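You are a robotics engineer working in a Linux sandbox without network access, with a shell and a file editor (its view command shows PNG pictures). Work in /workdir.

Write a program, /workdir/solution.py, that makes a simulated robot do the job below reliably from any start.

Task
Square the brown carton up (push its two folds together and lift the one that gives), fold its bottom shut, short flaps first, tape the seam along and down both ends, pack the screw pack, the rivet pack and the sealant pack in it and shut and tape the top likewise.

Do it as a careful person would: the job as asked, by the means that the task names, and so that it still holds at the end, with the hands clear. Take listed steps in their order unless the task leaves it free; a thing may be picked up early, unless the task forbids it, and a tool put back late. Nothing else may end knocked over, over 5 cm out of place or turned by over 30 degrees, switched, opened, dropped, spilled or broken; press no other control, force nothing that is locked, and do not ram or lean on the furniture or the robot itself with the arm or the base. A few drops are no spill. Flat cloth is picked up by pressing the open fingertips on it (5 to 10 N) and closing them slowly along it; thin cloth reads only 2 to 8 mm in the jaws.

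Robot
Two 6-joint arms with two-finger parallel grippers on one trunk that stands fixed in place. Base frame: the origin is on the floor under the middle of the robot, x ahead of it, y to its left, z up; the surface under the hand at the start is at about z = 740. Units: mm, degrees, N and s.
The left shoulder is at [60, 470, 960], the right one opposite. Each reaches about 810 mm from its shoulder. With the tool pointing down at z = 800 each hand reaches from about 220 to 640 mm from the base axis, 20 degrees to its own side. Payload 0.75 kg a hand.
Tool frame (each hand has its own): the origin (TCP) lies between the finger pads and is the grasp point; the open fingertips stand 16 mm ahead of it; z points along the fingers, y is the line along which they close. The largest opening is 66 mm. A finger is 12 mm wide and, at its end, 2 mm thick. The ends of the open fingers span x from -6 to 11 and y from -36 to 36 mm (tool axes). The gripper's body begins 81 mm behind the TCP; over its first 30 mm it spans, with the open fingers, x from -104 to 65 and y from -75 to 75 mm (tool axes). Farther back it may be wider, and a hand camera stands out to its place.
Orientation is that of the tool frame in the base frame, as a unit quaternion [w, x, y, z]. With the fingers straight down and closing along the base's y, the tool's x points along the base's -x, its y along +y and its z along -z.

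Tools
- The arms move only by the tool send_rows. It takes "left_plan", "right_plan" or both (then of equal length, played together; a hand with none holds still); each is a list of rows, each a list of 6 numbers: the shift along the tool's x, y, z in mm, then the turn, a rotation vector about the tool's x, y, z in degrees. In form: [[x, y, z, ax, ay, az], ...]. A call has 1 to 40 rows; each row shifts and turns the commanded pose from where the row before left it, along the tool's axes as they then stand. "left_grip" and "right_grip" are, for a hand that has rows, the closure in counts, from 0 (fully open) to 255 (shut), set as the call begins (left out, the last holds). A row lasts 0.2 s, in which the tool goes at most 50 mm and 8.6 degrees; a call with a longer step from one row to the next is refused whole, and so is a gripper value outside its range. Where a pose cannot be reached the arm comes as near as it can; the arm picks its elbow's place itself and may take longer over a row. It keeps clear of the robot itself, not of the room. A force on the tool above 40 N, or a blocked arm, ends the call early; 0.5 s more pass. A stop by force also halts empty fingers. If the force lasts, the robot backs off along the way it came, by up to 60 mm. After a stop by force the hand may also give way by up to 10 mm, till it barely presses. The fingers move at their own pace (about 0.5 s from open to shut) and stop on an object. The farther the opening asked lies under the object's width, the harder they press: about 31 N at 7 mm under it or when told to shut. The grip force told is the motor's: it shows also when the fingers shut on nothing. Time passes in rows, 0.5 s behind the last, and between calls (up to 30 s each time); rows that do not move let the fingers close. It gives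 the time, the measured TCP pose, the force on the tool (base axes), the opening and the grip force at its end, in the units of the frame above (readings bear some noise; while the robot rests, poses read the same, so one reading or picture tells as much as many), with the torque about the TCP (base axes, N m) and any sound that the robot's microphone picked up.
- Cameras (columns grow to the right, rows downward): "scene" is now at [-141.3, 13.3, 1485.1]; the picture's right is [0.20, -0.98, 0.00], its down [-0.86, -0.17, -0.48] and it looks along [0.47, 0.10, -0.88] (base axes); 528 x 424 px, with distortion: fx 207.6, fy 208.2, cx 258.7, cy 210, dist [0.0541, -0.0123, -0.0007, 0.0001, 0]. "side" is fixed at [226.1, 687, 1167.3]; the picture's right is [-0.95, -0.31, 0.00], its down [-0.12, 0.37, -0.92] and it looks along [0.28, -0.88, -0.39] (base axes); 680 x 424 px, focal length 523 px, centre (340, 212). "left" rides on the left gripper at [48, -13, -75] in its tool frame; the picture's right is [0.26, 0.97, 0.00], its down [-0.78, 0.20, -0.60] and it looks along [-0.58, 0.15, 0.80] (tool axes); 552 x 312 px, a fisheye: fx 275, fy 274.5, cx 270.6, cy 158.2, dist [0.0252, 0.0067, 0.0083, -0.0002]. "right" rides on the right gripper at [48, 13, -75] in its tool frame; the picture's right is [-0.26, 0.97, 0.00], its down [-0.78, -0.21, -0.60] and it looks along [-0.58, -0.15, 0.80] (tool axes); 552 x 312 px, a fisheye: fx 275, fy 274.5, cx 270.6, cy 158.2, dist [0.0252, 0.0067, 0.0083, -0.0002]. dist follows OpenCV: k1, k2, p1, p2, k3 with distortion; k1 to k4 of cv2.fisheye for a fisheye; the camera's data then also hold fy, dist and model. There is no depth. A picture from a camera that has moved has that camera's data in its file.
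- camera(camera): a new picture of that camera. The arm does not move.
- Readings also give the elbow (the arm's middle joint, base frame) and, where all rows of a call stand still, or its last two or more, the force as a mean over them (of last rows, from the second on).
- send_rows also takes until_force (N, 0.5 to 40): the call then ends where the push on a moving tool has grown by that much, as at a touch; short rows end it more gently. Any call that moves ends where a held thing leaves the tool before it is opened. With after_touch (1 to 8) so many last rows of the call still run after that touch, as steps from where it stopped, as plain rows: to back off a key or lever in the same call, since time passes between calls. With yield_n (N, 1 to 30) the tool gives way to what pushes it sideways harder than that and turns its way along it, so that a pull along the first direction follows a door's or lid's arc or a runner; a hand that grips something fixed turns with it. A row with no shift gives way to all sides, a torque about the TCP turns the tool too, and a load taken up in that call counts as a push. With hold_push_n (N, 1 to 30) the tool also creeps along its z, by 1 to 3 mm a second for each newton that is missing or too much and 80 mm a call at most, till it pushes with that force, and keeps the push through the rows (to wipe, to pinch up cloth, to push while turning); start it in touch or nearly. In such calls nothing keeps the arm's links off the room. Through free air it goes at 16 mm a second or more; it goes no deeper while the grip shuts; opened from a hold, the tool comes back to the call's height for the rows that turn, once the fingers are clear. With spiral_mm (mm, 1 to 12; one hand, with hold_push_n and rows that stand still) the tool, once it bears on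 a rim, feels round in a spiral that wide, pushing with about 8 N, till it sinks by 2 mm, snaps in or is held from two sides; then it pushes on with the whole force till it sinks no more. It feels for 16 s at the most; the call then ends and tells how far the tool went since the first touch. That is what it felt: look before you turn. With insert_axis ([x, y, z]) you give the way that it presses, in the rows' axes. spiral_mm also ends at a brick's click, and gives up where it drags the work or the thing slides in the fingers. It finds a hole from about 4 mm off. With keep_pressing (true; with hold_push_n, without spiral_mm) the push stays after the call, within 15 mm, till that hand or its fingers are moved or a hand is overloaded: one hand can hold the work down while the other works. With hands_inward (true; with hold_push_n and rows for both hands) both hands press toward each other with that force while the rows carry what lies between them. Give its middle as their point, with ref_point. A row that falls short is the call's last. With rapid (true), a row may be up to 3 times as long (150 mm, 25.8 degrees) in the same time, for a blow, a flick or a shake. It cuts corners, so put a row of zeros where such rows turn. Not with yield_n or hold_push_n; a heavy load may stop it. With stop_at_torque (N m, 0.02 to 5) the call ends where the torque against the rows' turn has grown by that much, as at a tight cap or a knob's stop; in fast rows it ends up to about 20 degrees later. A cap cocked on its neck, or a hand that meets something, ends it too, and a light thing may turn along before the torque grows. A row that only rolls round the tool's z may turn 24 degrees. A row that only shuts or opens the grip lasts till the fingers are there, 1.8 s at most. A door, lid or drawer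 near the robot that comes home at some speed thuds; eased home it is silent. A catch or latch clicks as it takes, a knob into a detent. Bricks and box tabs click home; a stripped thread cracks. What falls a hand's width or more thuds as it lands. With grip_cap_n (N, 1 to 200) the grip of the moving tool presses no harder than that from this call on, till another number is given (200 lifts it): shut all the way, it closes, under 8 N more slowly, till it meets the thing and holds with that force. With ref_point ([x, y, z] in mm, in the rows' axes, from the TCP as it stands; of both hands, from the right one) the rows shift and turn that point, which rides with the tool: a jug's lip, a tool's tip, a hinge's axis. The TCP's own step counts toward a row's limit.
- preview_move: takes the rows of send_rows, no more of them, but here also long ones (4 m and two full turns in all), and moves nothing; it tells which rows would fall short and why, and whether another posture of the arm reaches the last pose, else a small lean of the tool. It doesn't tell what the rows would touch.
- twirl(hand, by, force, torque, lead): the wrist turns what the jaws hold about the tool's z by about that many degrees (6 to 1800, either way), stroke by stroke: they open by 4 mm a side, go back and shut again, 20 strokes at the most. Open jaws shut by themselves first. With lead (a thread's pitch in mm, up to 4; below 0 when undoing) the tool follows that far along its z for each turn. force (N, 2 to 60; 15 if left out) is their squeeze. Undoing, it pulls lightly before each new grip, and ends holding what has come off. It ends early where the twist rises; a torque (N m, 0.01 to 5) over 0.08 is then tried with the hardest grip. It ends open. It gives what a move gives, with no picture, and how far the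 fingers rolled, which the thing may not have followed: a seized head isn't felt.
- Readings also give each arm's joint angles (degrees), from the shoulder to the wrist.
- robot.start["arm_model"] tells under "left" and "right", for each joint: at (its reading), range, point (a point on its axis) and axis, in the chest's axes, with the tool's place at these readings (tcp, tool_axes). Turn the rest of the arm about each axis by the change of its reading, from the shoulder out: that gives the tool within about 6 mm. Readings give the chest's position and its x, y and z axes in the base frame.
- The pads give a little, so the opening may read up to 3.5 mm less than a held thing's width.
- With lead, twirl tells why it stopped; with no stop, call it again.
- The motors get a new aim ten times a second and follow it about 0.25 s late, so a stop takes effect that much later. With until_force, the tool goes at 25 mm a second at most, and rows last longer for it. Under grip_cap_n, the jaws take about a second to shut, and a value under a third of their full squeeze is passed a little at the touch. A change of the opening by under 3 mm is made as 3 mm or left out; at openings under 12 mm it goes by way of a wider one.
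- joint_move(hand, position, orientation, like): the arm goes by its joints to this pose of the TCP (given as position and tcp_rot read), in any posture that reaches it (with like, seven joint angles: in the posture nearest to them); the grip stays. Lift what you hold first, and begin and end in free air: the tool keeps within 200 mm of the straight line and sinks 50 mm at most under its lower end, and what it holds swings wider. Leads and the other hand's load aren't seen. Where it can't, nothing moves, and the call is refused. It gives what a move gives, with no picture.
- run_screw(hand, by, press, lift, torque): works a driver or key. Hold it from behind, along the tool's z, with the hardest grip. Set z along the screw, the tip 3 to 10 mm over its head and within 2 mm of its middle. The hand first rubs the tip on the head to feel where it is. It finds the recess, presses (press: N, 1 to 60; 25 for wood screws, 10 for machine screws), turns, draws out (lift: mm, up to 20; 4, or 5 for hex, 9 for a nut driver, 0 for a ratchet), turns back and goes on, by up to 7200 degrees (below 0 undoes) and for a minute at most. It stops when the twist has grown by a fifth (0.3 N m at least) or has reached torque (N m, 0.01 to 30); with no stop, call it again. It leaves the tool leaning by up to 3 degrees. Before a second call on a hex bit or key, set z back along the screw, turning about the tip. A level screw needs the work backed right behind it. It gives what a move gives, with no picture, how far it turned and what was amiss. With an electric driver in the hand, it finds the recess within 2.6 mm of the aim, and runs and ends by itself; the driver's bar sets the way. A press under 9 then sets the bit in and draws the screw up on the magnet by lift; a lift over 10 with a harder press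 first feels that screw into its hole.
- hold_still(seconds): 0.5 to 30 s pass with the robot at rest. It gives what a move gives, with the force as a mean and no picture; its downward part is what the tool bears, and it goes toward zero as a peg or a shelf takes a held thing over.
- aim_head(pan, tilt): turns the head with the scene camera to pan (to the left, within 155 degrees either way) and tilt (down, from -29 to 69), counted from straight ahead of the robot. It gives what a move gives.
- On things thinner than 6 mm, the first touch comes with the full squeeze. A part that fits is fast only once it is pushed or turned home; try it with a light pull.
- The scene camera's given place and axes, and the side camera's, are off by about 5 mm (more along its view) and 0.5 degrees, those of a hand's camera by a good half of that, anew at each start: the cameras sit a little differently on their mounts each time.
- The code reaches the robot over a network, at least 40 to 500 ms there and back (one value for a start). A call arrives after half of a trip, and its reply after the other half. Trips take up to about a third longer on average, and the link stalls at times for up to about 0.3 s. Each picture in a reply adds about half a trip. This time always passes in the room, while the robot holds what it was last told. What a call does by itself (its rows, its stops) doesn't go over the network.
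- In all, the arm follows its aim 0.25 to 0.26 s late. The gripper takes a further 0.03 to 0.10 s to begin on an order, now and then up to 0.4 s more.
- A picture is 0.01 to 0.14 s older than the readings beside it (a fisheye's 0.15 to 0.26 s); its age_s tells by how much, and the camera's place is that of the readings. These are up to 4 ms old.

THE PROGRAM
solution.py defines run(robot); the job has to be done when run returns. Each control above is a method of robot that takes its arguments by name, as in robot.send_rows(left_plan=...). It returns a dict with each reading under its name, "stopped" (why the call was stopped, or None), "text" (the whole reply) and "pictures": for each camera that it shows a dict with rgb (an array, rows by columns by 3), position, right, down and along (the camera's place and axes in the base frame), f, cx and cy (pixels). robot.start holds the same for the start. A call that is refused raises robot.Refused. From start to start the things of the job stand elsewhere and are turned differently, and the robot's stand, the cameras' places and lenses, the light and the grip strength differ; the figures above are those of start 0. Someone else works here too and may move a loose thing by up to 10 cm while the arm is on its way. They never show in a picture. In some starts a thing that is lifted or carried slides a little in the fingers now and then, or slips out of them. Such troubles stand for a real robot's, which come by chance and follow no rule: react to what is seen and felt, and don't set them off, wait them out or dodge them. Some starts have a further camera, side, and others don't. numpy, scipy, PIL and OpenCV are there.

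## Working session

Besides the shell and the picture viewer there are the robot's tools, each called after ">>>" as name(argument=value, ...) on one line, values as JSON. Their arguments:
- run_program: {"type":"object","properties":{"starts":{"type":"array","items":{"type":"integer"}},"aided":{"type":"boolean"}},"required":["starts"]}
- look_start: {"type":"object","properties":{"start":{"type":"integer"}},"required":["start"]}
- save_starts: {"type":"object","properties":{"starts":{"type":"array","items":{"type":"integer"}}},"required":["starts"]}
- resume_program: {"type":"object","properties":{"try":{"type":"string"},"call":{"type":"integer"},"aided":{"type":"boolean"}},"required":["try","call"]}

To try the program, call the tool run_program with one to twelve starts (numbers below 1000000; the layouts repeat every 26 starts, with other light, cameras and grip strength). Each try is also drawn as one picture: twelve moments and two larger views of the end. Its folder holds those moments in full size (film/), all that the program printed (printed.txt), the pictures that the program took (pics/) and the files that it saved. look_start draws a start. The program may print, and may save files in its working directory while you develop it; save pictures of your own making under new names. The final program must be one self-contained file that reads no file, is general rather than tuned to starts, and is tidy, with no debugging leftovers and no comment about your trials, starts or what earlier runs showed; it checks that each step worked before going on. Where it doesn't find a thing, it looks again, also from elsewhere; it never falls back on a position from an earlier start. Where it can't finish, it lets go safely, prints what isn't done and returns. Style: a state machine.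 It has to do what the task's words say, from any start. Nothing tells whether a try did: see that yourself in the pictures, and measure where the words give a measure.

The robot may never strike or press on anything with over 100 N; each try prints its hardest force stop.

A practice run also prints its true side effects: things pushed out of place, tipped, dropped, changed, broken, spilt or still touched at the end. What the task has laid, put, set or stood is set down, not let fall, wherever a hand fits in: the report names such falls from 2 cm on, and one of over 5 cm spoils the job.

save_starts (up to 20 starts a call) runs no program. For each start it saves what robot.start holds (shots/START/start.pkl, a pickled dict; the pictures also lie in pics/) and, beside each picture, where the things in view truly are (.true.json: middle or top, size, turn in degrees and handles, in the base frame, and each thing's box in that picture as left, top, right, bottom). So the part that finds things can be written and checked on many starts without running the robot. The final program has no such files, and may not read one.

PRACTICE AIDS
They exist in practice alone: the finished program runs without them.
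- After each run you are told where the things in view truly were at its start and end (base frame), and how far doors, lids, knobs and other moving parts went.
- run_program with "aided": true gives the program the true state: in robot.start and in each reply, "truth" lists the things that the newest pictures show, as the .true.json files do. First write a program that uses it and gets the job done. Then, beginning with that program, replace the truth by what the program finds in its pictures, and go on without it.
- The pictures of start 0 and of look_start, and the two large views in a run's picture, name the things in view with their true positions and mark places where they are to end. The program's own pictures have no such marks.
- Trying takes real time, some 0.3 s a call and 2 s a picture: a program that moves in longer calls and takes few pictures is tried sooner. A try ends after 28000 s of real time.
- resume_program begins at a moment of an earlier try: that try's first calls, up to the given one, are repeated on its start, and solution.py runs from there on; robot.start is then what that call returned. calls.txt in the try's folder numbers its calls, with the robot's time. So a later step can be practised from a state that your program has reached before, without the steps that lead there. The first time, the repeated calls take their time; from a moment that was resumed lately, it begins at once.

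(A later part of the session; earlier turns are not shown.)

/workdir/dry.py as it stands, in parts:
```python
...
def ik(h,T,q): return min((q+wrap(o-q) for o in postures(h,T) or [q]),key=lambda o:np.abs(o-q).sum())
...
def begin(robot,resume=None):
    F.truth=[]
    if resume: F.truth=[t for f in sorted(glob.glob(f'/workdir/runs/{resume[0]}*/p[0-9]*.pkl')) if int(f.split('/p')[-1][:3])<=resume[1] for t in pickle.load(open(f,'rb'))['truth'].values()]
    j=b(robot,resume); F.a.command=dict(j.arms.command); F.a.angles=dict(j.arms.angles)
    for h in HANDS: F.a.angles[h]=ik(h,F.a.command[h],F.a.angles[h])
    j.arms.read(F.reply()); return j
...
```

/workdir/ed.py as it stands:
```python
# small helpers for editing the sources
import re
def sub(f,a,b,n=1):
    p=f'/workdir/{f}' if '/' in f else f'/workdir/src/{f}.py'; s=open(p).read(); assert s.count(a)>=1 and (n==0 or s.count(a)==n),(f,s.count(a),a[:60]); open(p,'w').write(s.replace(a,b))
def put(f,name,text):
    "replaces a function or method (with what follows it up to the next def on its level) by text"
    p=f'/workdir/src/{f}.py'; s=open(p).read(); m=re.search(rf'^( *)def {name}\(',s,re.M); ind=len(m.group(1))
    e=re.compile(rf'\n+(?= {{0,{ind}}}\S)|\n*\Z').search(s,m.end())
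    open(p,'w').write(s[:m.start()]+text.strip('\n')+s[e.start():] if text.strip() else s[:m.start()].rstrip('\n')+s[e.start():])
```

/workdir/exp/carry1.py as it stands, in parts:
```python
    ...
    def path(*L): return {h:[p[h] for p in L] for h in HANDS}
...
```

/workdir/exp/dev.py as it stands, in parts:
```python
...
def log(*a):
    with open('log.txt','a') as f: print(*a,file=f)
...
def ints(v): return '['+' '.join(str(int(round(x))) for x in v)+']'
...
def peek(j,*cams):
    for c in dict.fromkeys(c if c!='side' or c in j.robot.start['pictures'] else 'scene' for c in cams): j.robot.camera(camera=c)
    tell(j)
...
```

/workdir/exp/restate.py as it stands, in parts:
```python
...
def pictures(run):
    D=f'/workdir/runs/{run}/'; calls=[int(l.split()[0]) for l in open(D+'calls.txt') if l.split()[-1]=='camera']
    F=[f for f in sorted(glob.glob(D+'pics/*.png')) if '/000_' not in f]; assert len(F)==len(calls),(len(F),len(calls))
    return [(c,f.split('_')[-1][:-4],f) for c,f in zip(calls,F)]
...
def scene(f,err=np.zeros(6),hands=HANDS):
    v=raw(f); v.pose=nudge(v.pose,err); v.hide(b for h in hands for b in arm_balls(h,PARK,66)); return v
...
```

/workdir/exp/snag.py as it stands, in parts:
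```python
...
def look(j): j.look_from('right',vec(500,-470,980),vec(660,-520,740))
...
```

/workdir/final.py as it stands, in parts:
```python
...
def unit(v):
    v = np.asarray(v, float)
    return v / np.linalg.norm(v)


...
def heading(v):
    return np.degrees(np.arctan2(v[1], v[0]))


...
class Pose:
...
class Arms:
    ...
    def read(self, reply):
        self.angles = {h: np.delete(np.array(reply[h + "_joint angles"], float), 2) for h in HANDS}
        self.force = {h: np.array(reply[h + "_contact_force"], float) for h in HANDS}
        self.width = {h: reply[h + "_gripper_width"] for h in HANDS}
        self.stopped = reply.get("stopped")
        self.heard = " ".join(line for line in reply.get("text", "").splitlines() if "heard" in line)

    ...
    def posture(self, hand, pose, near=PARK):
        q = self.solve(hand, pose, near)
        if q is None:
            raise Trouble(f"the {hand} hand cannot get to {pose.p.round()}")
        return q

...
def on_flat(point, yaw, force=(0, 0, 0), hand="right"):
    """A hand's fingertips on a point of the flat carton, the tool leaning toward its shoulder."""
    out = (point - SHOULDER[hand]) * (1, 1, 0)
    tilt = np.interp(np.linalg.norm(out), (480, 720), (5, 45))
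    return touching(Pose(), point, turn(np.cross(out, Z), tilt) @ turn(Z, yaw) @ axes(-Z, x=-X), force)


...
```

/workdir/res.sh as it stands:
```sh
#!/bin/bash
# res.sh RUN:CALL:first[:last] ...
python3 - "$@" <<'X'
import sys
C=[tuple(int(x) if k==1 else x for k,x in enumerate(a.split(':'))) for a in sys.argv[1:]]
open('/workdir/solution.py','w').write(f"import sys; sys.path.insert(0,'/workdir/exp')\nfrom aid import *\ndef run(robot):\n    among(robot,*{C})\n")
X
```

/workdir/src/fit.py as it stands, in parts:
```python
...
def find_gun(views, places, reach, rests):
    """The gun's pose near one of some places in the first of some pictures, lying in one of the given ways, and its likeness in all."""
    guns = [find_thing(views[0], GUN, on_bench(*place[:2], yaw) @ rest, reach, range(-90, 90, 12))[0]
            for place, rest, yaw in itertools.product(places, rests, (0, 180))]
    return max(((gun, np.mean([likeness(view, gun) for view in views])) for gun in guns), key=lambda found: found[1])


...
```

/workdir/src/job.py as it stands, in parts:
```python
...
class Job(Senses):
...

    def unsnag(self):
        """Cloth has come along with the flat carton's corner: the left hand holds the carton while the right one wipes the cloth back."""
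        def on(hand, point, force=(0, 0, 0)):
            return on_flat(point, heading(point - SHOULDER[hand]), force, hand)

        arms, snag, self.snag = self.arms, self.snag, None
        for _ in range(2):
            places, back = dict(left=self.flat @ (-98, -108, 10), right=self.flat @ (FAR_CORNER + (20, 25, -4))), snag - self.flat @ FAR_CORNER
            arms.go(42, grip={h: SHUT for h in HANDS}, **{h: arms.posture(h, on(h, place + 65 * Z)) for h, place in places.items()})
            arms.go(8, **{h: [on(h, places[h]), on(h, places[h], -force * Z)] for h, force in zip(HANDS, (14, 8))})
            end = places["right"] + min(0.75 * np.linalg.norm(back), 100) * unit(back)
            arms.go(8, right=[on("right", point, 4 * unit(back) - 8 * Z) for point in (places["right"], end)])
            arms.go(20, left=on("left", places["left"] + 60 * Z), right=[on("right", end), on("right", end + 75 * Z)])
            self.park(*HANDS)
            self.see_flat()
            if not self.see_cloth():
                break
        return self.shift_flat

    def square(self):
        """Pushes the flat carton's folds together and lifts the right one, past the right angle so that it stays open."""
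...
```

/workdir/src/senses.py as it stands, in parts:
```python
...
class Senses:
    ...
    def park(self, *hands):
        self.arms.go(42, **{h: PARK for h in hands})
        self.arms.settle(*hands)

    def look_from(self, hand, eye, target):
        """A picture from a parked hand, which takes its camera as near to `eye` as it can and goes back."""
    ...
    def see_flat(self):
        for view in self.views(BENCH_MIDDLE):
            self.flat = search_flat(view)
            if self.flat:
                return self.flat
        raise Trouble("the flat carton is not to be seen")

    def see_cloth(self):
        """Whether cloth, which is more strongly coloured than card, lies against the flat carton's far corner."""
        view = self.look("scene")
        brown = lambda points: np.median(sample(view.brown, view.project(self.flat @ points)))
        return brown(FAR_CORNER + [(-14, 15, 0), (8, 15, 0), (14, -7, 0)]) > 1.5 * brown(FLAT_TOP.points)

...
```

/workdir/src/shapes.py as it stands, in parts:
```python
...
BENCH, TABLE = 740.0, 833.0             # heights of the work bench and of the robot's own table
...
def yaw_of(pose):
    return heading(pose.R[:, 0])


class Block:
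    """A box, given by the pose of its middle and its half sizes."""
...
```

View /workdir/v/a.png

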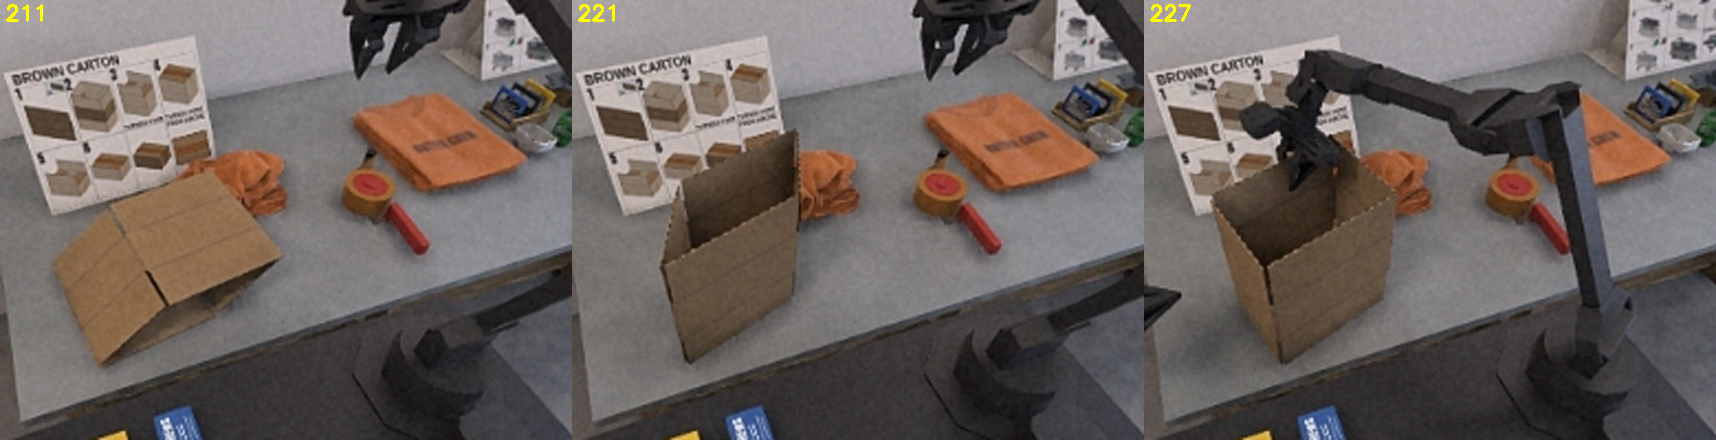

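```bash
cd /workdir && cat >> exp/snag.py <<'X'
def tug(j,snag,hold=22,press=14,pull=9,out=(20,25),length=None):
    def on(hand, point, force=(0, 0, 0)): return on_flat(point, heading(point - SHOULDER[hand]), force, hand)
    arms=j.arms; flat=j.see_flat()
    places, back = dict(left=flat @ (-98, -108, 10), right=flat @ (FAR_CORNER + (*out, -4))), snag - flat @ FAR_CORNER; u=unit(back)
    arms.go(42, grip={h: SHUT for h in HANDS}, **{h: arms.posture(h, on(h, place + 65 * Z)) for h, place in places.items()})
    arms.go(8, **{h: [on(h, places[h]), on(h, places[h], -force * Z)] for h, force in zip(HANDS, (hold, press))})
    say=lambda t:log('   ',t,'off L',ints(arms.off('left')),'R',ints(arms.off('right')),'F',ints(arms.force['left']),ints(arms.force['right']))
    say('down'); peek(j,'right')
    L=length or min(0.75 * np.linalg.norm(back), 100)
    for s in (0.33,0.66,1):
        end = places["right"] + s*L * u
        arms.go(8, right=on("right", end, pull*s*u - press * Z), left=on('left',places['left'],-pull*s*u-hold*Z)); say(s); peek(j,'right','scene')
    arms.go(8,left=on('left',places['left'],-5*Z),right=on('right',end,-3*Z))
    arms.go(20, left=on("left", places["left"] + 60 * Z), right=[on("right", end), on("right", end + 75 * Z)])
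    j.park(*HANDS); f=j.see_flat(); log('carton moved',ints(f@FAR_CORNER-flat@FAR_CORNER),'cloth',j.see_cloth())
X
cat > solution.py <<'X'
import sys; sys.path.insert(0,'/workdir/exp')
from snag import *
def run(robot):
    j=begin(robot,('114_start266',138)); snag=j.snag; j.see_flat(); log('cloth',j.see_cloth(),ints(snag),ints(j.flat@FAR_CORNER))
    j.look_from('right',j.flat@(FAR_CORNER+(60,-60,170)),j.flat@FAR_CORNER)
    tug(j,snag); look(j)
X
./dry.py 2>&1 | tail -8
```

```text
t18 !! right table 337 lowest 726
t20 !! left table 9 lowest 708
t20 !! right table 350 lowest 726
t22 !! left table 9 lowest 705
t22 !! right table 354 lowest 727
t23 !! left table 11 lowest 718
t23 !! right table 358 lowest 734
dry ok, time 37
```

>>> resume_program(try="114_start266", call=138, aided=true)

```text
start 266: the program ran to its end; ended at 328 s after 32 calls; force stops 0; side effects: parcel screws is still touched; parcel rivets is still touched; parcel sealant is still touched; picture: runs/124_start266/film.png
truly, at the start (base frame, mm): screw pack middle [325.0, -59.0, 760.0], turned -176.0 degrees; brown carton inside top [520.0, -322.0, 829.0], turned -89.0 degrees; rivet pack middle [403.0, 58.0, 758.0], turned -75.0 degrees; sealant pack middle [571.0, -24.0, 757.0], turned 172.0 degrees; brown carton front bottom flap middle [471.0, -323.0, 742.0], turned to 0.1 degrees (shut 90.0, open 0.0); brown carton left bottom flap middle [474.0, -288.0, 749.0], turned to 0.0 degrees (shut 90.0, open 0.0); brown carton back bottom flap middle [474.0, -493.0, 752.0], turned to 0.0 degrees (shut 90.0, open 0.0); brown carton right bottom flap middle [479.0, -528.0, 745.0], turned to -0.0 degrees (shut 90.0, open 0.0); brown carton left wall middle [564.0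, -286.0, 749.0], turned to 2.0 degrees (shut 90.0, open 0.0); brown carton back wall middle [568.0, -491.0, 752.0], turned to 178.0 degrees (shut 90.0, open 0.0); brown carton left top flap middle [654.0, -284.0, 749.0], turned to 0.0 degrees (shut 90.0, open 0.0); brown carton front top flap middle [659.0, -319.0, 742.0], turned to 0.0 degrees (shut 90.0, open 0.0); red tape gun middle [470.0, -688.0, 769.0], turned -5.0 degrees
truly, at the end (base frame, mm): screw pack middle [74.0, -88.0, 853.0], turned -90.0 degrees; brown carton inside top [454.0, -207.0, 829.0], turned -88.0 degrees; rivet pack middle [87.0, 2.0, 851.0], turned -91.0 degrees; sealant pack middle [74.0, 93.0, 850.0], turned 90.0 degrees; brown carton back bottom flap middle [411.0, -379.0, 752.0], turned to 0.0 degrees (shut 90.0, open 0.0); brown carton right bottom flap middle [416.0, -414.0, 745.0], turned to 0.0 degrees (shut 90.0, open 0.0)
truly, parts that move: brown carton front bottom flap turns from 90 (shut) to 0 (open) degrees: 0.1 at the start, -0 to 0.1 on the way, -0 at the end; brown carton left bottom flap turns from 90 (shut) to 0 (open) degrees: 0 at the start, 0 to 0.4 on the way, 0.3 at the end; brown carton back bottom flap turns from 90 (shut) to 0 (open) degrees: 0 at the start, 0 to 0 on the way, 0 at the end; brown carton right bottom flap turns from 90 (shut) to 0 (open) degrees: -0 at the start, -0 to -0 on the way, 0 at the end; brown carton left wall turns from 90 (shut) to 0 (open) degrees: 2 at the start, 2 to 2 on the way, 2 at the end; brown carton back wall turns from 90 (shut) to 0 (open) degrees: 178 at the start, 178 to 178 on the way, 178 at the end; brown carton left top flap turns from 90 (shut) to 0 (open) degrees: 0 at the start, 0 to 0 on the way, 0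 at the end; brown carton front top flap turns from 90 (shut) to 0 (open) degrees: 0 at the start, 0 to 0 on the way, 0 at the end
```

```bash
cd /workdir; grep -a "off L\|cloth\|moved\|!!" runs/124*/log.txt | cut -c1-170; ls runs/124*/ | grep png | tr '\n' ' '
```

```text
cloth True [714 -606 748] [649 -494 748]
    down off L [1 -3 -1] R [2 -1 2] F [-1 3 23] [0 1 16]
    0.33 off L [1 -4 0] R [0 19 1] F [0 0 23] [-12 7 21]
    0.66 off L [1 -3 -1] R [1 4 1] F [1 -2 26] [-3 4 14]
    1 off L [1 -3 -1] R [-1 -18 1] F [0 -4 26] [-2 4 13]
carton moved [3 4 0] cloth False
film.png p139_scene.png p140_scene.png p143_right.png p147_scene.png p150_right.png p152_right.png p153_scene.png p155_right.png p156_scene.png p158_right.png p159_scene.png p165_scene.png p166_scene.png p169_right.png 
```

```bash
cd /workdir && python3 - <<'X'
import cv2,numpy as np
D='runs/124_start266/'
a=[cv2.imread(D+f'p{n}_right.png') for n in (143,150,152,155,158,169)]
b=[cv2.resize(cv2.imread(D+f'p{n}_scene.png')[100:247,170:430],(552,312),interpolation=cv2.INTER_CUBIC) for n in (147,156,166)]
cv2.imwrite('v/a.png',np.vstack([np.hstack(a[:3]),np.hstack(a[3:]),np.hstack(b)]))
X
```

```text
(no output)
```

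View /workdir/v/a.png

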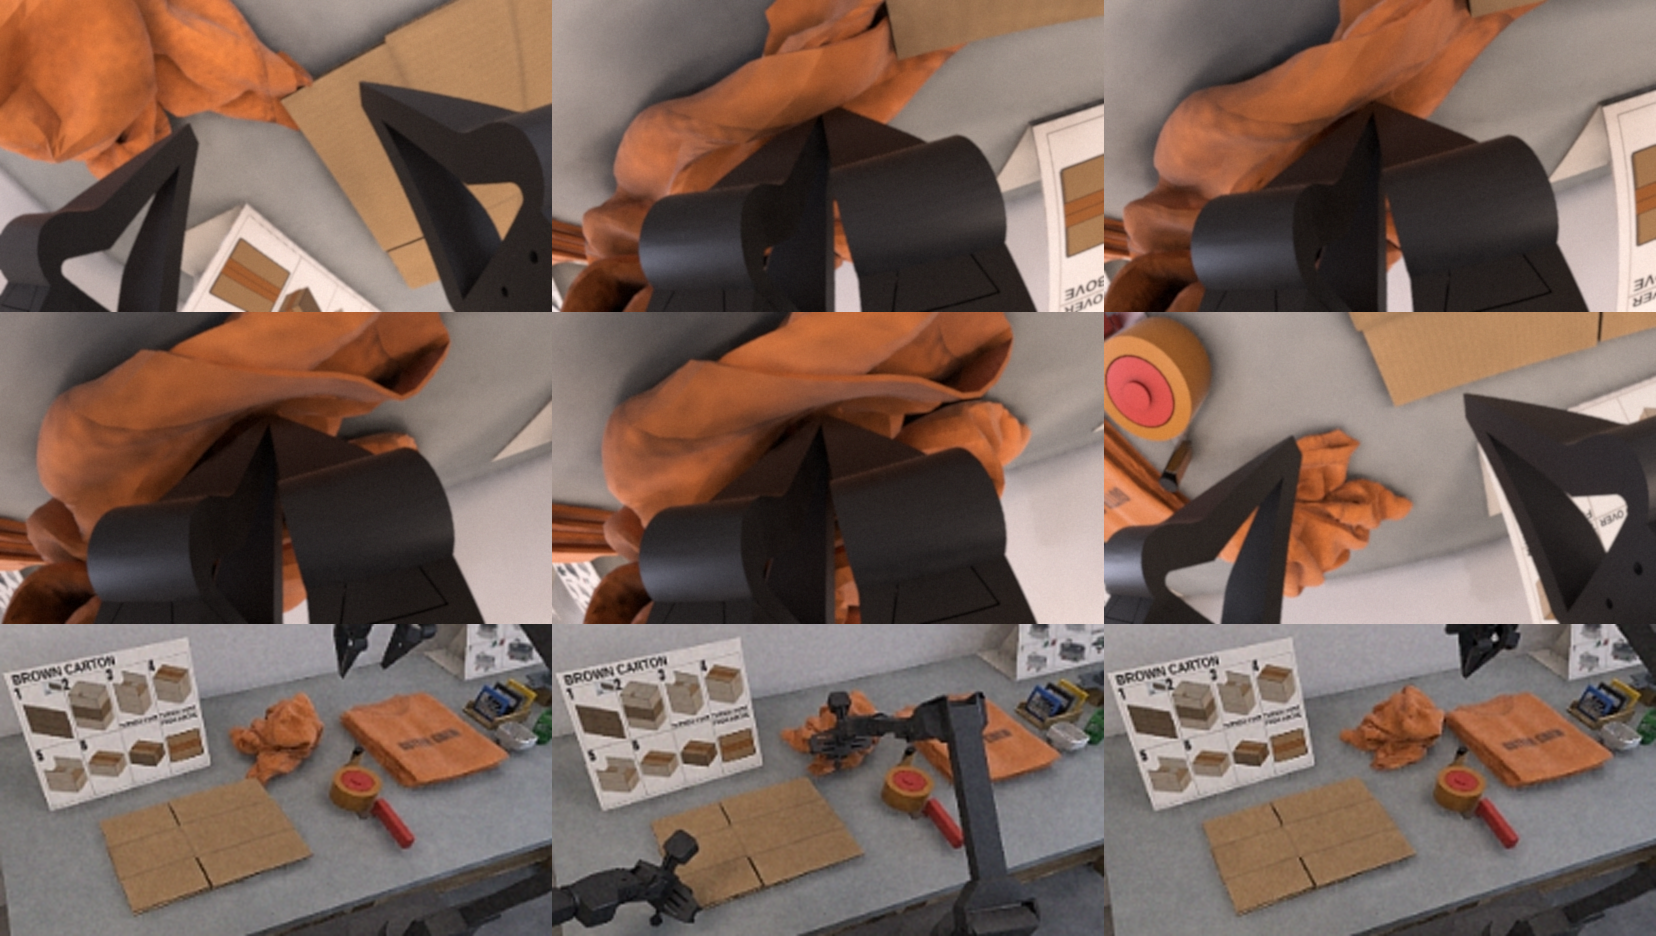

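```bash
cd /workdir && python3 - <<'X'
from ed import *
put('job','unsnag','''
    def unsnag(self):
        """Cloth has come along with the flat carton's corner: the left hand holds the carton while the right one wipes the cloth back."""
        def on(hand, point, force=(0, 0, 0)):
            return on_flat(point, heading(point - SHOULDER[hand]), force, hand)

        arms, snag, self.snag = self.arms, self.snag, None
        for pull in (7, 11):
            places, back = dict(left=self.flat @ (-98, -108, 10), right=self.flat @ (FAR_CORNER + (20, 25, -4))), snag - self.flat @ FAR_CORNER
            end, press = places["right"] + min(0.65 * np.linalg.norm(back), 85) * unit(back), dict(left=-22 * Z, right=-14 * Z)
            arms.go(42, grip={h: SHUT for h in HANDS}, **{h: arms.posture(h, on(h, place + 65 * Z)) for h, place in places.items()})
            arms.go(8, **{h: [on(h, place), on(h, place, press[h])] for h, place in places.items()})
            arms.go(6, left=on("left", places["left"], press["left"] - pull * unit(back)), right=on("right", end, press["right"] + pull * unit(back)))
            arms.go(20, **{h: [on(h, place, -4 * Z), on(h, place + 70 * Z)] for h, place in zip(HANDS, (places["left"], end))})
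            self.park(*HANDS)
            self.see_flat()
            if not self.see_cloth():
                break
        return self.shift_flat
''')
X
./res.sh 114_start266:138:shift_flat:stand; ./dry.py 2>&1 | tail -4
```

```text
    raise Trouble("the carton has not opened")
dev.Trouble: the carton has not opened

dry ok, time 43
```

>>> resume_program(try="114_start266", call=138, aided=true)

```text
start 266: the program ran to its end; ended at 411 s after 55 calls; force stops 0; side effects: parcel screws is still touched; parcel rivets is still touched; parcel sealant is still touched; picture: runs/125_start266/film.png
truly, at the start (base frame, mm): screw pack middle [325.0, -59.0, 760.0], turned -176.0 degrees; brown carton inside top [520.0, -322.0, 829.0], turned -89.0 degrees; rivet pack middle [403.0, 58.0, 758.0], turned -75.0 degrees; sealant pack middle [571.0, -24.0, 757.0], turned 172.0 degrees; brown carton front bottom flap middle [471.0, -323.0, 742.0], turned to 0.1 degrees (shut 90.0, open 0.0); brown carton left bottom flap middle [474.0, -288.0, 749.0], turned to 0.0 degrees (shut 90.0, open 0.0); brown carton back bottom flap middle [474.0, -493.0, 752.0], turned to 0.0 degrees (shut 90.0, open 0.0); brown carton right bottom flap middle [479.0, -528.0, 745.0], turned to -0.0 degrees (shut 90.0, open 0.0); brown carton left wall middle [564.0, -286.0, 749.0], turned to 2.0 degrees (shut 90.0, open 0.0); brown carton back wall middle [568.0, -491.0, 752.0], turned to 178.0 degrees (shut 90.0, open 0.0); brown carton left top flap middle [654.0, -284.0, 749.0], turned to 0.0 degrees (shut 90.0, open 0.0); brown carton front top flap middle [659.0, -319.0, 742.0], turned to 0.0 degrees (shut 90.0, open 0.0); red tape gun middle [470.0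, -688.0, 769.0], turned -5.0 degrees
truly, at the end (base frame, mm): brown carton middle [328.0, -148.0, 876.0], turned -73.0 degrees; screw pack middle [74.0, -88.0, 853.0], turned -90.0 degrees; brown carton inside top [411.0, -122.0, 921.0], turned -73.0 degrees; rivet pack middle [87.0, 2.0, 851.0], turned -91.0 degrees; sealant pack middle [74.0, 93.0, 850.0], turned 90.0 degrees; brown carton right bottom flap middle [440.0, -304.0, 966.0], turned to -0.0 degrees (shut 90.0, open 0.0); brown carton back bottom flap middle [480.0, -227.0, 970.0], turned to 1.3 degrees (shut 90.0, open 0.0); brown carton right wall middle [440.0, -304.0, 876.0], turned to 44.2 degrees (shut 90.0, open 0.0); brown carton front bottom flap middle [328.0, -148.0, 970.0], turned to 0.2 degrees (shut 90.0, open 0.0); brown carton back wall middle [481.0, -227.0, 876.0], turned to 135.8 degrees (shut 90.0, open 0.0); brown carton right top flap middle [440.0, -303.0, 787.0], turned to 0.3 degrees (shut 90.0, open 0.0)
truly, parts that move: brown carton front bottom flap turns from 90 (shut) to 0 (open) degrees: 0.1 at the start, -0.1 to 0.2 on the way, 0.2 at the end; brown carton left bottom flap turns from 90 (shut) to 0 (open) degrees: 0 at the start, 0 to 0.4 on the way, 0.3 at the end; brown carton back bottom flap turns from 90 (shut) to 0 (open) degrees: 0 at the start, -8.7 to 1.4 on the way, 1.3 at the end; brown carton right bottom flap turns from 90 (shut) to 0 (open) degrees: -0 at the start, -0 to -0 on the way, -0 at the end; brown carton left wall turns from 90 (shut) to 0 (open) degrees: 2 at the start, 2 to 59.4 on the way, 44.2 at the end; brown carton back wall turns from 90 (shut) to 0 (open) degrees: 178 at the start, 120.6 to 178 on the way, 135.8 at the end; brown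 carton left top flap turns from 90 (shut) to 0 (open) degrees: 0 at the start, -0.2 to 0 on the way, -0.2 at the end; brown carton front top flap turns from 90 (shut) to 0 (open) degrees: 0 at the start, 0 to 1.4 on the way, 1.4 at the end
```

```bash
cd /workdir; grep -a -- "^--\|!!" runs/125*/log.txt | tr '\n' ' '; python3 - <<'X'
import cv2,numpy as np,glob
F=sorted(glob.glob('runs/125_start266/p*_scene.png')); print([f[-13:-10] for f in F])
F=[F[i] for i in np.linspace(0,len(F)-1,6).round().astype(int)]
b=[cv2.resize(cv2.imread(f)[100:270,170:430],None,fx=1.7,fy=1.7,interpolation=cv2.INTER_CUBIC) for f in F]
cv2.imwrite('v/a.png',np.vstack([np.hstack(b[:3]),np.hstack(b[3:])]))
X
```

```text
-- shift_flat -- unsnag -- shift_flat -- shift_flat -- shift_flat -- square -- stand ['139', '140', '149', '150', '152', '153', '159', '160', '166', '167', '174', '176', '179', '182', '192']
```

View /workdir/v/a.png

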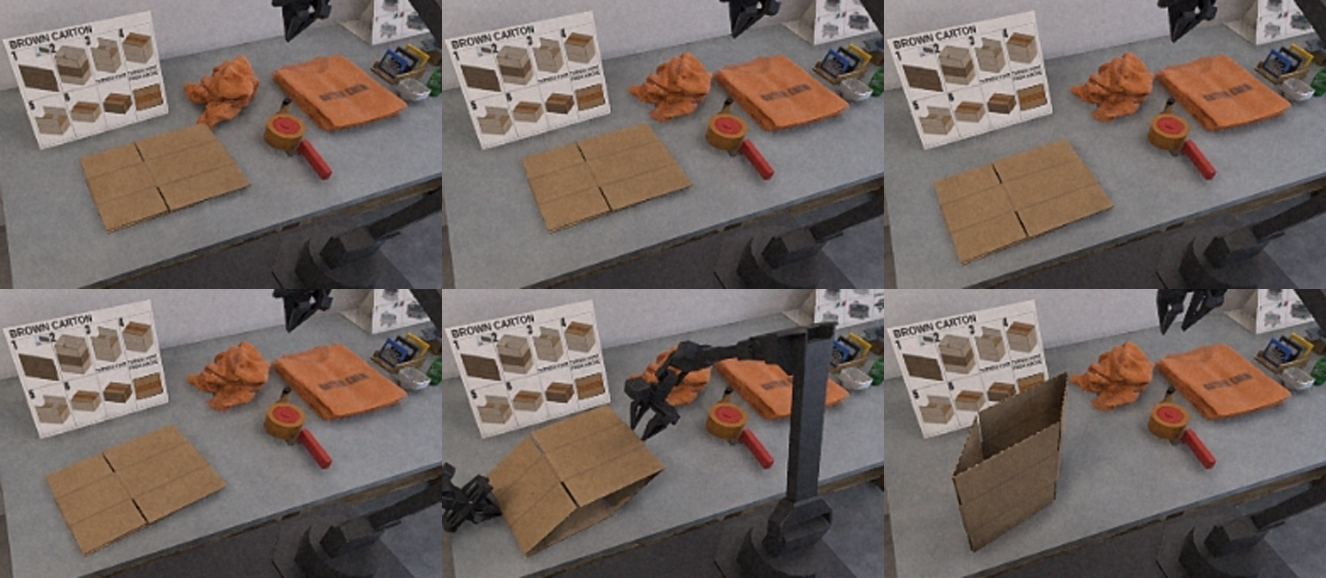

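```bash
cd /workdir && cp -r src src_bak18 && ./build.py && wc -l solution.py && python3 -m pyflakes solution.py 2>&1 | head; cat build.py | head -60; cat dry.py | head -40; ls shots | wc -l
```

```text
1859 lines; longest 169
calls in stripped lines: ['.mean', '.sum', 'arms.at', 'colours.values', 'covered', 'gain', 'getattr', 'inside', 'int', 'ints', 'log', 'map', 'peek', 'roll_of', 'roller_height', 'room', 'self.twist', 'str', 'support', 'yaw_of']
1858 solution.py
python3.13: No module named pyflakes
#!/usr/bin/env python3
import re
HEAD='''"""Squares a flat carton up, tapes its bottom, packs three packs in it and tapes its top.

The class Job at the end is the state machine; what comes before it are its means of moving and seeing.
Lengths are in mm, angles in degrees and forces in N.
"""
'''
parts=[]; called=set()
for n in open('src/ORDER').read().split():
    out=[]
    for l in open(f'src/{n}.py').read().rstrip().split('\n'):
        l=re.sub(r"; peek\(self, '\w+'\)","",l)
        if re.match(r"\s*(log\(|peek\(|if .*: peek\()",l): called|=set(re.findall(r'([\w.]+)\(',l)); continue
        out.append(l)
    parts.append('\n'.join(out))
text=HEAD+'\n\n\n'.join(parts)+'\n\n\ndef run(robot):\n    Job(robot).run()\n'
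assert not re.search(r'(?<![.\w])(log|peek|ints)\(',text)
open('solution.py','w').write(text); open('final.py','w').write(text)
compile(text,'solution.py','exec'); print(len(text.split('\n')),'lines; longest',max(map(len,text.split('\n'))))

print('calls in stripped lines:',sorted(called))
#!/usr/bin/env python3
# kinematic dry run of solution.py: prints the joint angles after each move with -v
import sys,os,runpy; sys.path.insert(0,'/workdir/exp'); os.makedirs('/tmp/dry',exist_ok=True); os.chdir('/tmp/dry'); open('log.txt','w')
import dev; from dev import *
def ik(h,T,q): return min((q+wrap(o-q) for o in postures(h,T) or [q]),key=lambda o:np.abs(o-q).sum())
class Fake:
    Refused=KeyError; least=3
    def __init__(s):
        s.start=pickle.load(open('/workdir/shots/75/start.pkl' if os.path.exists('/workdir/shots/75') else '/workdir/shots/23/start.pkl','rb')); s.a=Arms(s); s.t=0
    def reply(s,**k):
        r=dict(s.start,text='heard rip',stopped=None,clock=s.t)
        for h in HANDS:
            c=s.a.command[h]; q=s.a.angles[h]
            r.update({h+'_position':c.p,h+'_tcp_rot':np.roll(Rotation.from_matrix(c.R).as_quat(),1),h+'_joint angles':np.insert(q-sag(h,q),2,0),h+'_gripper_width':s.a.width[h]})
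        return r
    def send_rows(s,**k):
        o=''; QQ={}
        for h in HANDS:
            if h+'_grip' in k: s.a.width[h]=max(s.least,66*(1-k[h+'_grip']/255))
            Q=[]
            for row in k.get(h+'_plan',[]):
                s.a.command[h]=nudge(s.a.command[h],row); s.a.angles[h]=ik(h,s.a.command[h],s.a.angles[h]); Q.append(s.a.angles[h])
            if Q: QQ[h]=Q=np.array(Q); n=len(Q); o+=f' {h[0]} {s.a.command[h].p.round()} {Q[-1].round()} |J5|>{np.abs(Q[:,4]).min():.0f}'
        s.t+=n*.2+.7; assert s.t<1500
        import geo
        best=min(geo.apart(*[geo.body(h,QQ[h][i] if h in QQ else s.a.angles[h],s.a.width[h]) for h in HANDS]) for i in range(n))
        if best[0]<25: print(f't{s.t:.0f} !! arms gap',*best)
        for h in QQ:
            P=np.concatenate([arm_points(h,q)[2]@hand_points(round(s.a.width[h])) for q in QQ[h]]); d=ROBOT_TABLE.distance(P)
            if d<15 or P[:,2].min()<745: print(f't{s.t:.0f} !! {h} table {d:.0f} lowest {P[:,2].min():.0f}')
        if '-v' in sys.argv: print(f't{s.t:.0f}',' '.join(o.replace('.','').split()))
        return s.reply()
    def camera(s,camera):
        r=s.reply(); r['pictures']=dict(r['pictures']); r['pictures'].setdefault(camera,r['pictures']['scene']); r['truth']=s.truth; return r
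    def __getattr__(s,n): return s.reply
F=Fake(); b=dev.begin
def begin(robot,resume=None):
    F.truth=[]
    if resume: F.truth=[t for f in sorted(glob.glob(f'/workdir/runs/{resume[0]}*/p[0-9]*.pkl')) if int(f.split('/p')[-1][:3])<=resume[1] for t in pickle.load(open(f,'rb'))['truth'].values()]
    j=b(robot,resume); F.a.command=dict(j.arms.command); F.a.angles=dict(j.arms.angles)
32
```

```bash
cd /workdir && cat > exp/gunall.py <<'X'
import sys,time; sys.path.insert(0,'/workdir/exp')
from restate import *
from multiprocessing import Pool
def one(run):
    P=[p for p in pictures(run) if p[1]=='scene']; out=[]
    for c,h,f in (P[0],P[-1]):
        v=scene(f); g,l=find_gun([v],GUN_PLACES,200,GUN_RESTS[:1]); out.append((*ints([*g.p[:2],yaw_of(g)]),round(l,2)))
    return run,out
runs=sorted(os.path.basename(d) for d in glob.glob('/workdir/runs/10[37]_start*')+glob.glob('/workdir/runs/114_start*'))
with Pool(6) as p:
    for r,o in p.map(one,runs): print(r[-3:],*o)
X
timeout 550 python3 exp/gunall.py | tr -d '(),' | paste - - ; python3 - <<'X'
# undefined names / unused definitions in the built file
import ast,builtins,re
s=open('/workdir/solution.py').read(); t=ast.parse(s)
stored={n.id for n in ast.walk(t) if isinstance(n,ast.Name) and isinstance(n.ctx,ast.Store)}|{n.name for n in ast.walk(t) if isinstance(n,(ast.FunctionDef,ast.ClassDef))}|{n.arg for n in ast.walk(t) if isinstance(n,ast.arg)}|{(a.asname or a.name).split('.')[0] for n in ast.walk(t) if isinstance(n,(ast.Import,ast.ImportFrom)) for a in n.names}|{n.name for n in ast.walk(t) if isinstance(n,ast.ExceptHandler)}
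loaded={n.id for n in ast.walk(t) if isinstance(n,ast.Name) and isinstance(n.ctx,ast.Load)}; attrs={n.attr for n in ast.walk(t) if isinstance(n,ast.Attribute)}
print('undefined',loaded-stored-set(dir(builtins))); print('unused',stored-loaded-attrs)
X
```

```text
undefined set()
unused {'__matmul__', 'ROBOT_TABLE', '__call__', 'LEFT', 'flat_block', '_', '__add__', 'footprint', 'NEAR'}multiprocessing.pool.RemoteTraceback: 
"""
Traceback (most recent call last):
  File "/workdir/exp/gunall.py", line 5, in one
    P=[p for p in pictures(run) if p[1]=='scene']; out=[]
                  ~~~~~~~~^^^^^
  File "/workdir/exp/restate.py", line 6, in pictures
    F=[f for f in sorted(glob.glob(D+'pics/*.png')) if '/000_' not in f]; assert len(F)==len(calls),(len(F),len(calls))
                                                                                 ^^^^^^^^^^^^^^^^^^
AssertionError: (0, 37)
"""

The above exception was the direct cause of the following exception:

Traceback (most recent call last):
  File "/workdir/exp/gunall.py", line 11, in <module>
    for r,o in p.map(one,runs): print(r[-3:],*o)
               ~~~~~^^^^^^^^^^
AssertionError: (0, 37)
```

```bash
cd /workdir && sed -i "s|^runs=sorted(\(.*\))$|runs=[r for r in sorted(\1) if len(glob.glob(f'/workdir/runs/{r}/pics/*.png'))>50]|" exp/gunall.py && grep -n "ROBOT_TABLE\|flat_block\|footprint" src/*.py exp/dev.py dry.py exp/aid.py exp/geo.py | cut -c1-120; timeout 550 python3 exp/gunall.py | tr -d '(),' | paste - -; df -h /workdir | tail -1
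```

```text
src/shapes.py:31:    def footprint(self):
src/shapes.py:41:ROBOT_TABLE = Block(Pose((-300, 0, TABLE - 100)), (500, 900, 100))
src/shapes.py:63:def flat_block(pose):
dry.py:29:            P=np.concatenate([arm_points(h,q)[2]@hand_points(round(s.a.width[h])) for q in QQ[h]]); d=ROBOT_TA
260 '[' '4' '8' '6' ' ' '-' '5' '3' '9' ' ' '-' '4' ']' np.float640.69 '[' '4' '8' '9' ' ' '-' '5' '4' '4' ' ' '-' '3' ']' np.float640.7	261 '[' '4' '2' '7' ' ' '-' '5' '1' '6' ' ' '1' ']' np.float640.71 '[' '4' '3' '3' ' ' '-' '5' '2' '3' ' ' '1' ']' np.float640.72
262 '[' '4' '8' '3' ' ' '-' '6' '3' '2' ' ' '1' '3' ']' np.float640.63 '[' '5' '1' '4' ' ' '-' '6' '2' '5' ' ' '-' '9' '4' ']' np.float640.16	263 '[' '4' '5' '6' ' ' '-' '5' '2' '6' ' ' '8' ']' np.float640.65 '[' '4' '5' '4' ' ' '-' '5' '3' '0' ' ' '7' ']' np.float640.66
264 '[' '4' '7' '7' ' ' '-' '5' '1' '2' ' ' '2' ']' np.float640.57 '[' '4' '8' '0' ' ' '-' '5' '3' '3' ' ' '-' '1' ']' np.float640.56	265 '[' '4' '7' '1' ' ' '-' '5' '7' '5' ' ' '3' ']' np.float640.64 '[' '4' '6' '9' ' ' '-' '5' '8' '2' ' ' '1' ']' np.float640.64
266 '[' '4' '7' '1' ' ' '-' '6' '8' '8' ' ' '-' '6' ']' np.float640.64 '[' '4' '6' '8' ' ' '-' '6' '9' '4' ' ' '-' '5' ']' np.float640.65	267 '[' '5' '1' '3' ' ' '-' '6' '1' '9' ' ' '-' '8' ']' np.float640.7 '[' '5' '1' '2' ' ' '-' '6' '2' '3' ' ' '-' '9' ']' np.float640.71
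268 '[' '4' '1' '2' ' ' '-' '5' '7' '0' ' ' '-' '2' ']' np.float640.67 '[' '4' '1' '2' ' ' '-' '5' '7' '5' ' ' '-' '2' ']' np.float640.68	269 '[' '4' '1' '0' ' ' '-' '6' '4' '9' ' ' '-' '1' ']' np.float640.64 '[' '4' '0' '4' ' ' '-' '6' '5' '2' ' ' '-' '1' ']' np.float640.66
270 '[' '3' '6' '1' ' ' '-' '6' '3' '9' ' ' '5' ']' np.float640.67 '[' '3' '6' '2' ' ' '-' '6' '4' '3' ' ' '7' ']' np.float640.65	271 '[' '4' '3' '9' ' ' '-' '5' '2' '9' ' ' '4' ']' np.float640.61 '[' '4' '3' '6' ' ' '-' '5' '3' '5' ' ' '3' ']' np.float640.63
/dev/vda        252G   11G   71G  13% /
```

```bash
cd /workdir && python3 - <<'X'
from ed import *
put('shapes','footprint',''); put('shapes','flat_block','')
sub('shapes','''ROBOT_TABLE = Block(Pose((-300, 0, TABLE - 100)), (500, 900, 100))


''','')
sub('./dry.py',"def ik(","ROBOT_TABLE = Block(Pose((-300, 0, TABLE - 100)), (500, 900, 100))\ndef ik(")
X
sed -n 20,60p src/shapes.py; ./res.sh 114_start266:138:shift_flat:unsnag; ./dry.py | tail -1; ./build.py; python3 -c "import solution"; cp final.py final_126.py; rm -rf src_bak18; cp -r src src_bak18; diff <(sed 's/ *$//' final_114.py) solution.py | grep -c '^[<>]'
```

```text
class Block:
    """A box, given by the pose of its middle and its half sizes."""

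    def __init__(self, pose, half):
        self.pose, self.half = pose, np.asarray(half, float)

    def corners(self):
        return self.pose @ (CORNERS * self.half)

    def distance(self, points):
        d = np.abs((points - self.pose.p) @ self.pose.R) - self.half
        return (np.linalg.norm(np.maximum(d, 0), axis=-1) + np.minimum(d.max(-1), 0)).min()


def clearance(points, blocks):
    return min((block.distance(points) for block in blocks), default=np.inf)


def pack_block(name, pose):
    return Block(pose + PACKS[name][2] * Z, PACKS[name])


def roll_of(gun):
    """The turn about its handle, in whole quarters, by which the gun lies otherwise than on its side plate."""
    return wrap(90 * round(heading(gun.R[2, :0:-1]) / 90))


def gun_on_bench(place, roll):
    """The gun with its handle level, rolled by an angle."""
    corners = np.concatenate([block.corners() for block in gun_blocks(Pose(R=turn(X, roll)))])
    return Pose((*place.p[:2], BENCH - corners[:, 2].min()), turn(Z, yaw_of(place)) @ turn(X, roll))


def gun_blocks(pose):
    return [Block(pose @ Pose(middle), half) for middle, half in
            (((37, 9, 0), (50, 52, 29)), ((-85, -18, 0), (70, 12, 29)), ((115, -35, 0), (40, 30, 29)))]


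@functools.cache
dry ok, time 43
1847 lines; longest 169
calls in stripped lines: ['.mean', '.sum', 'arms.at', 'colours.values', 'covered', 'gain', 'getattr', 'inside', 'int', 'ints', 'log', 'map', 'peek', 'roll_of', 'roller_height', 'room', 'self.twist', 'str', 'support', 'yaw_of']
177
```

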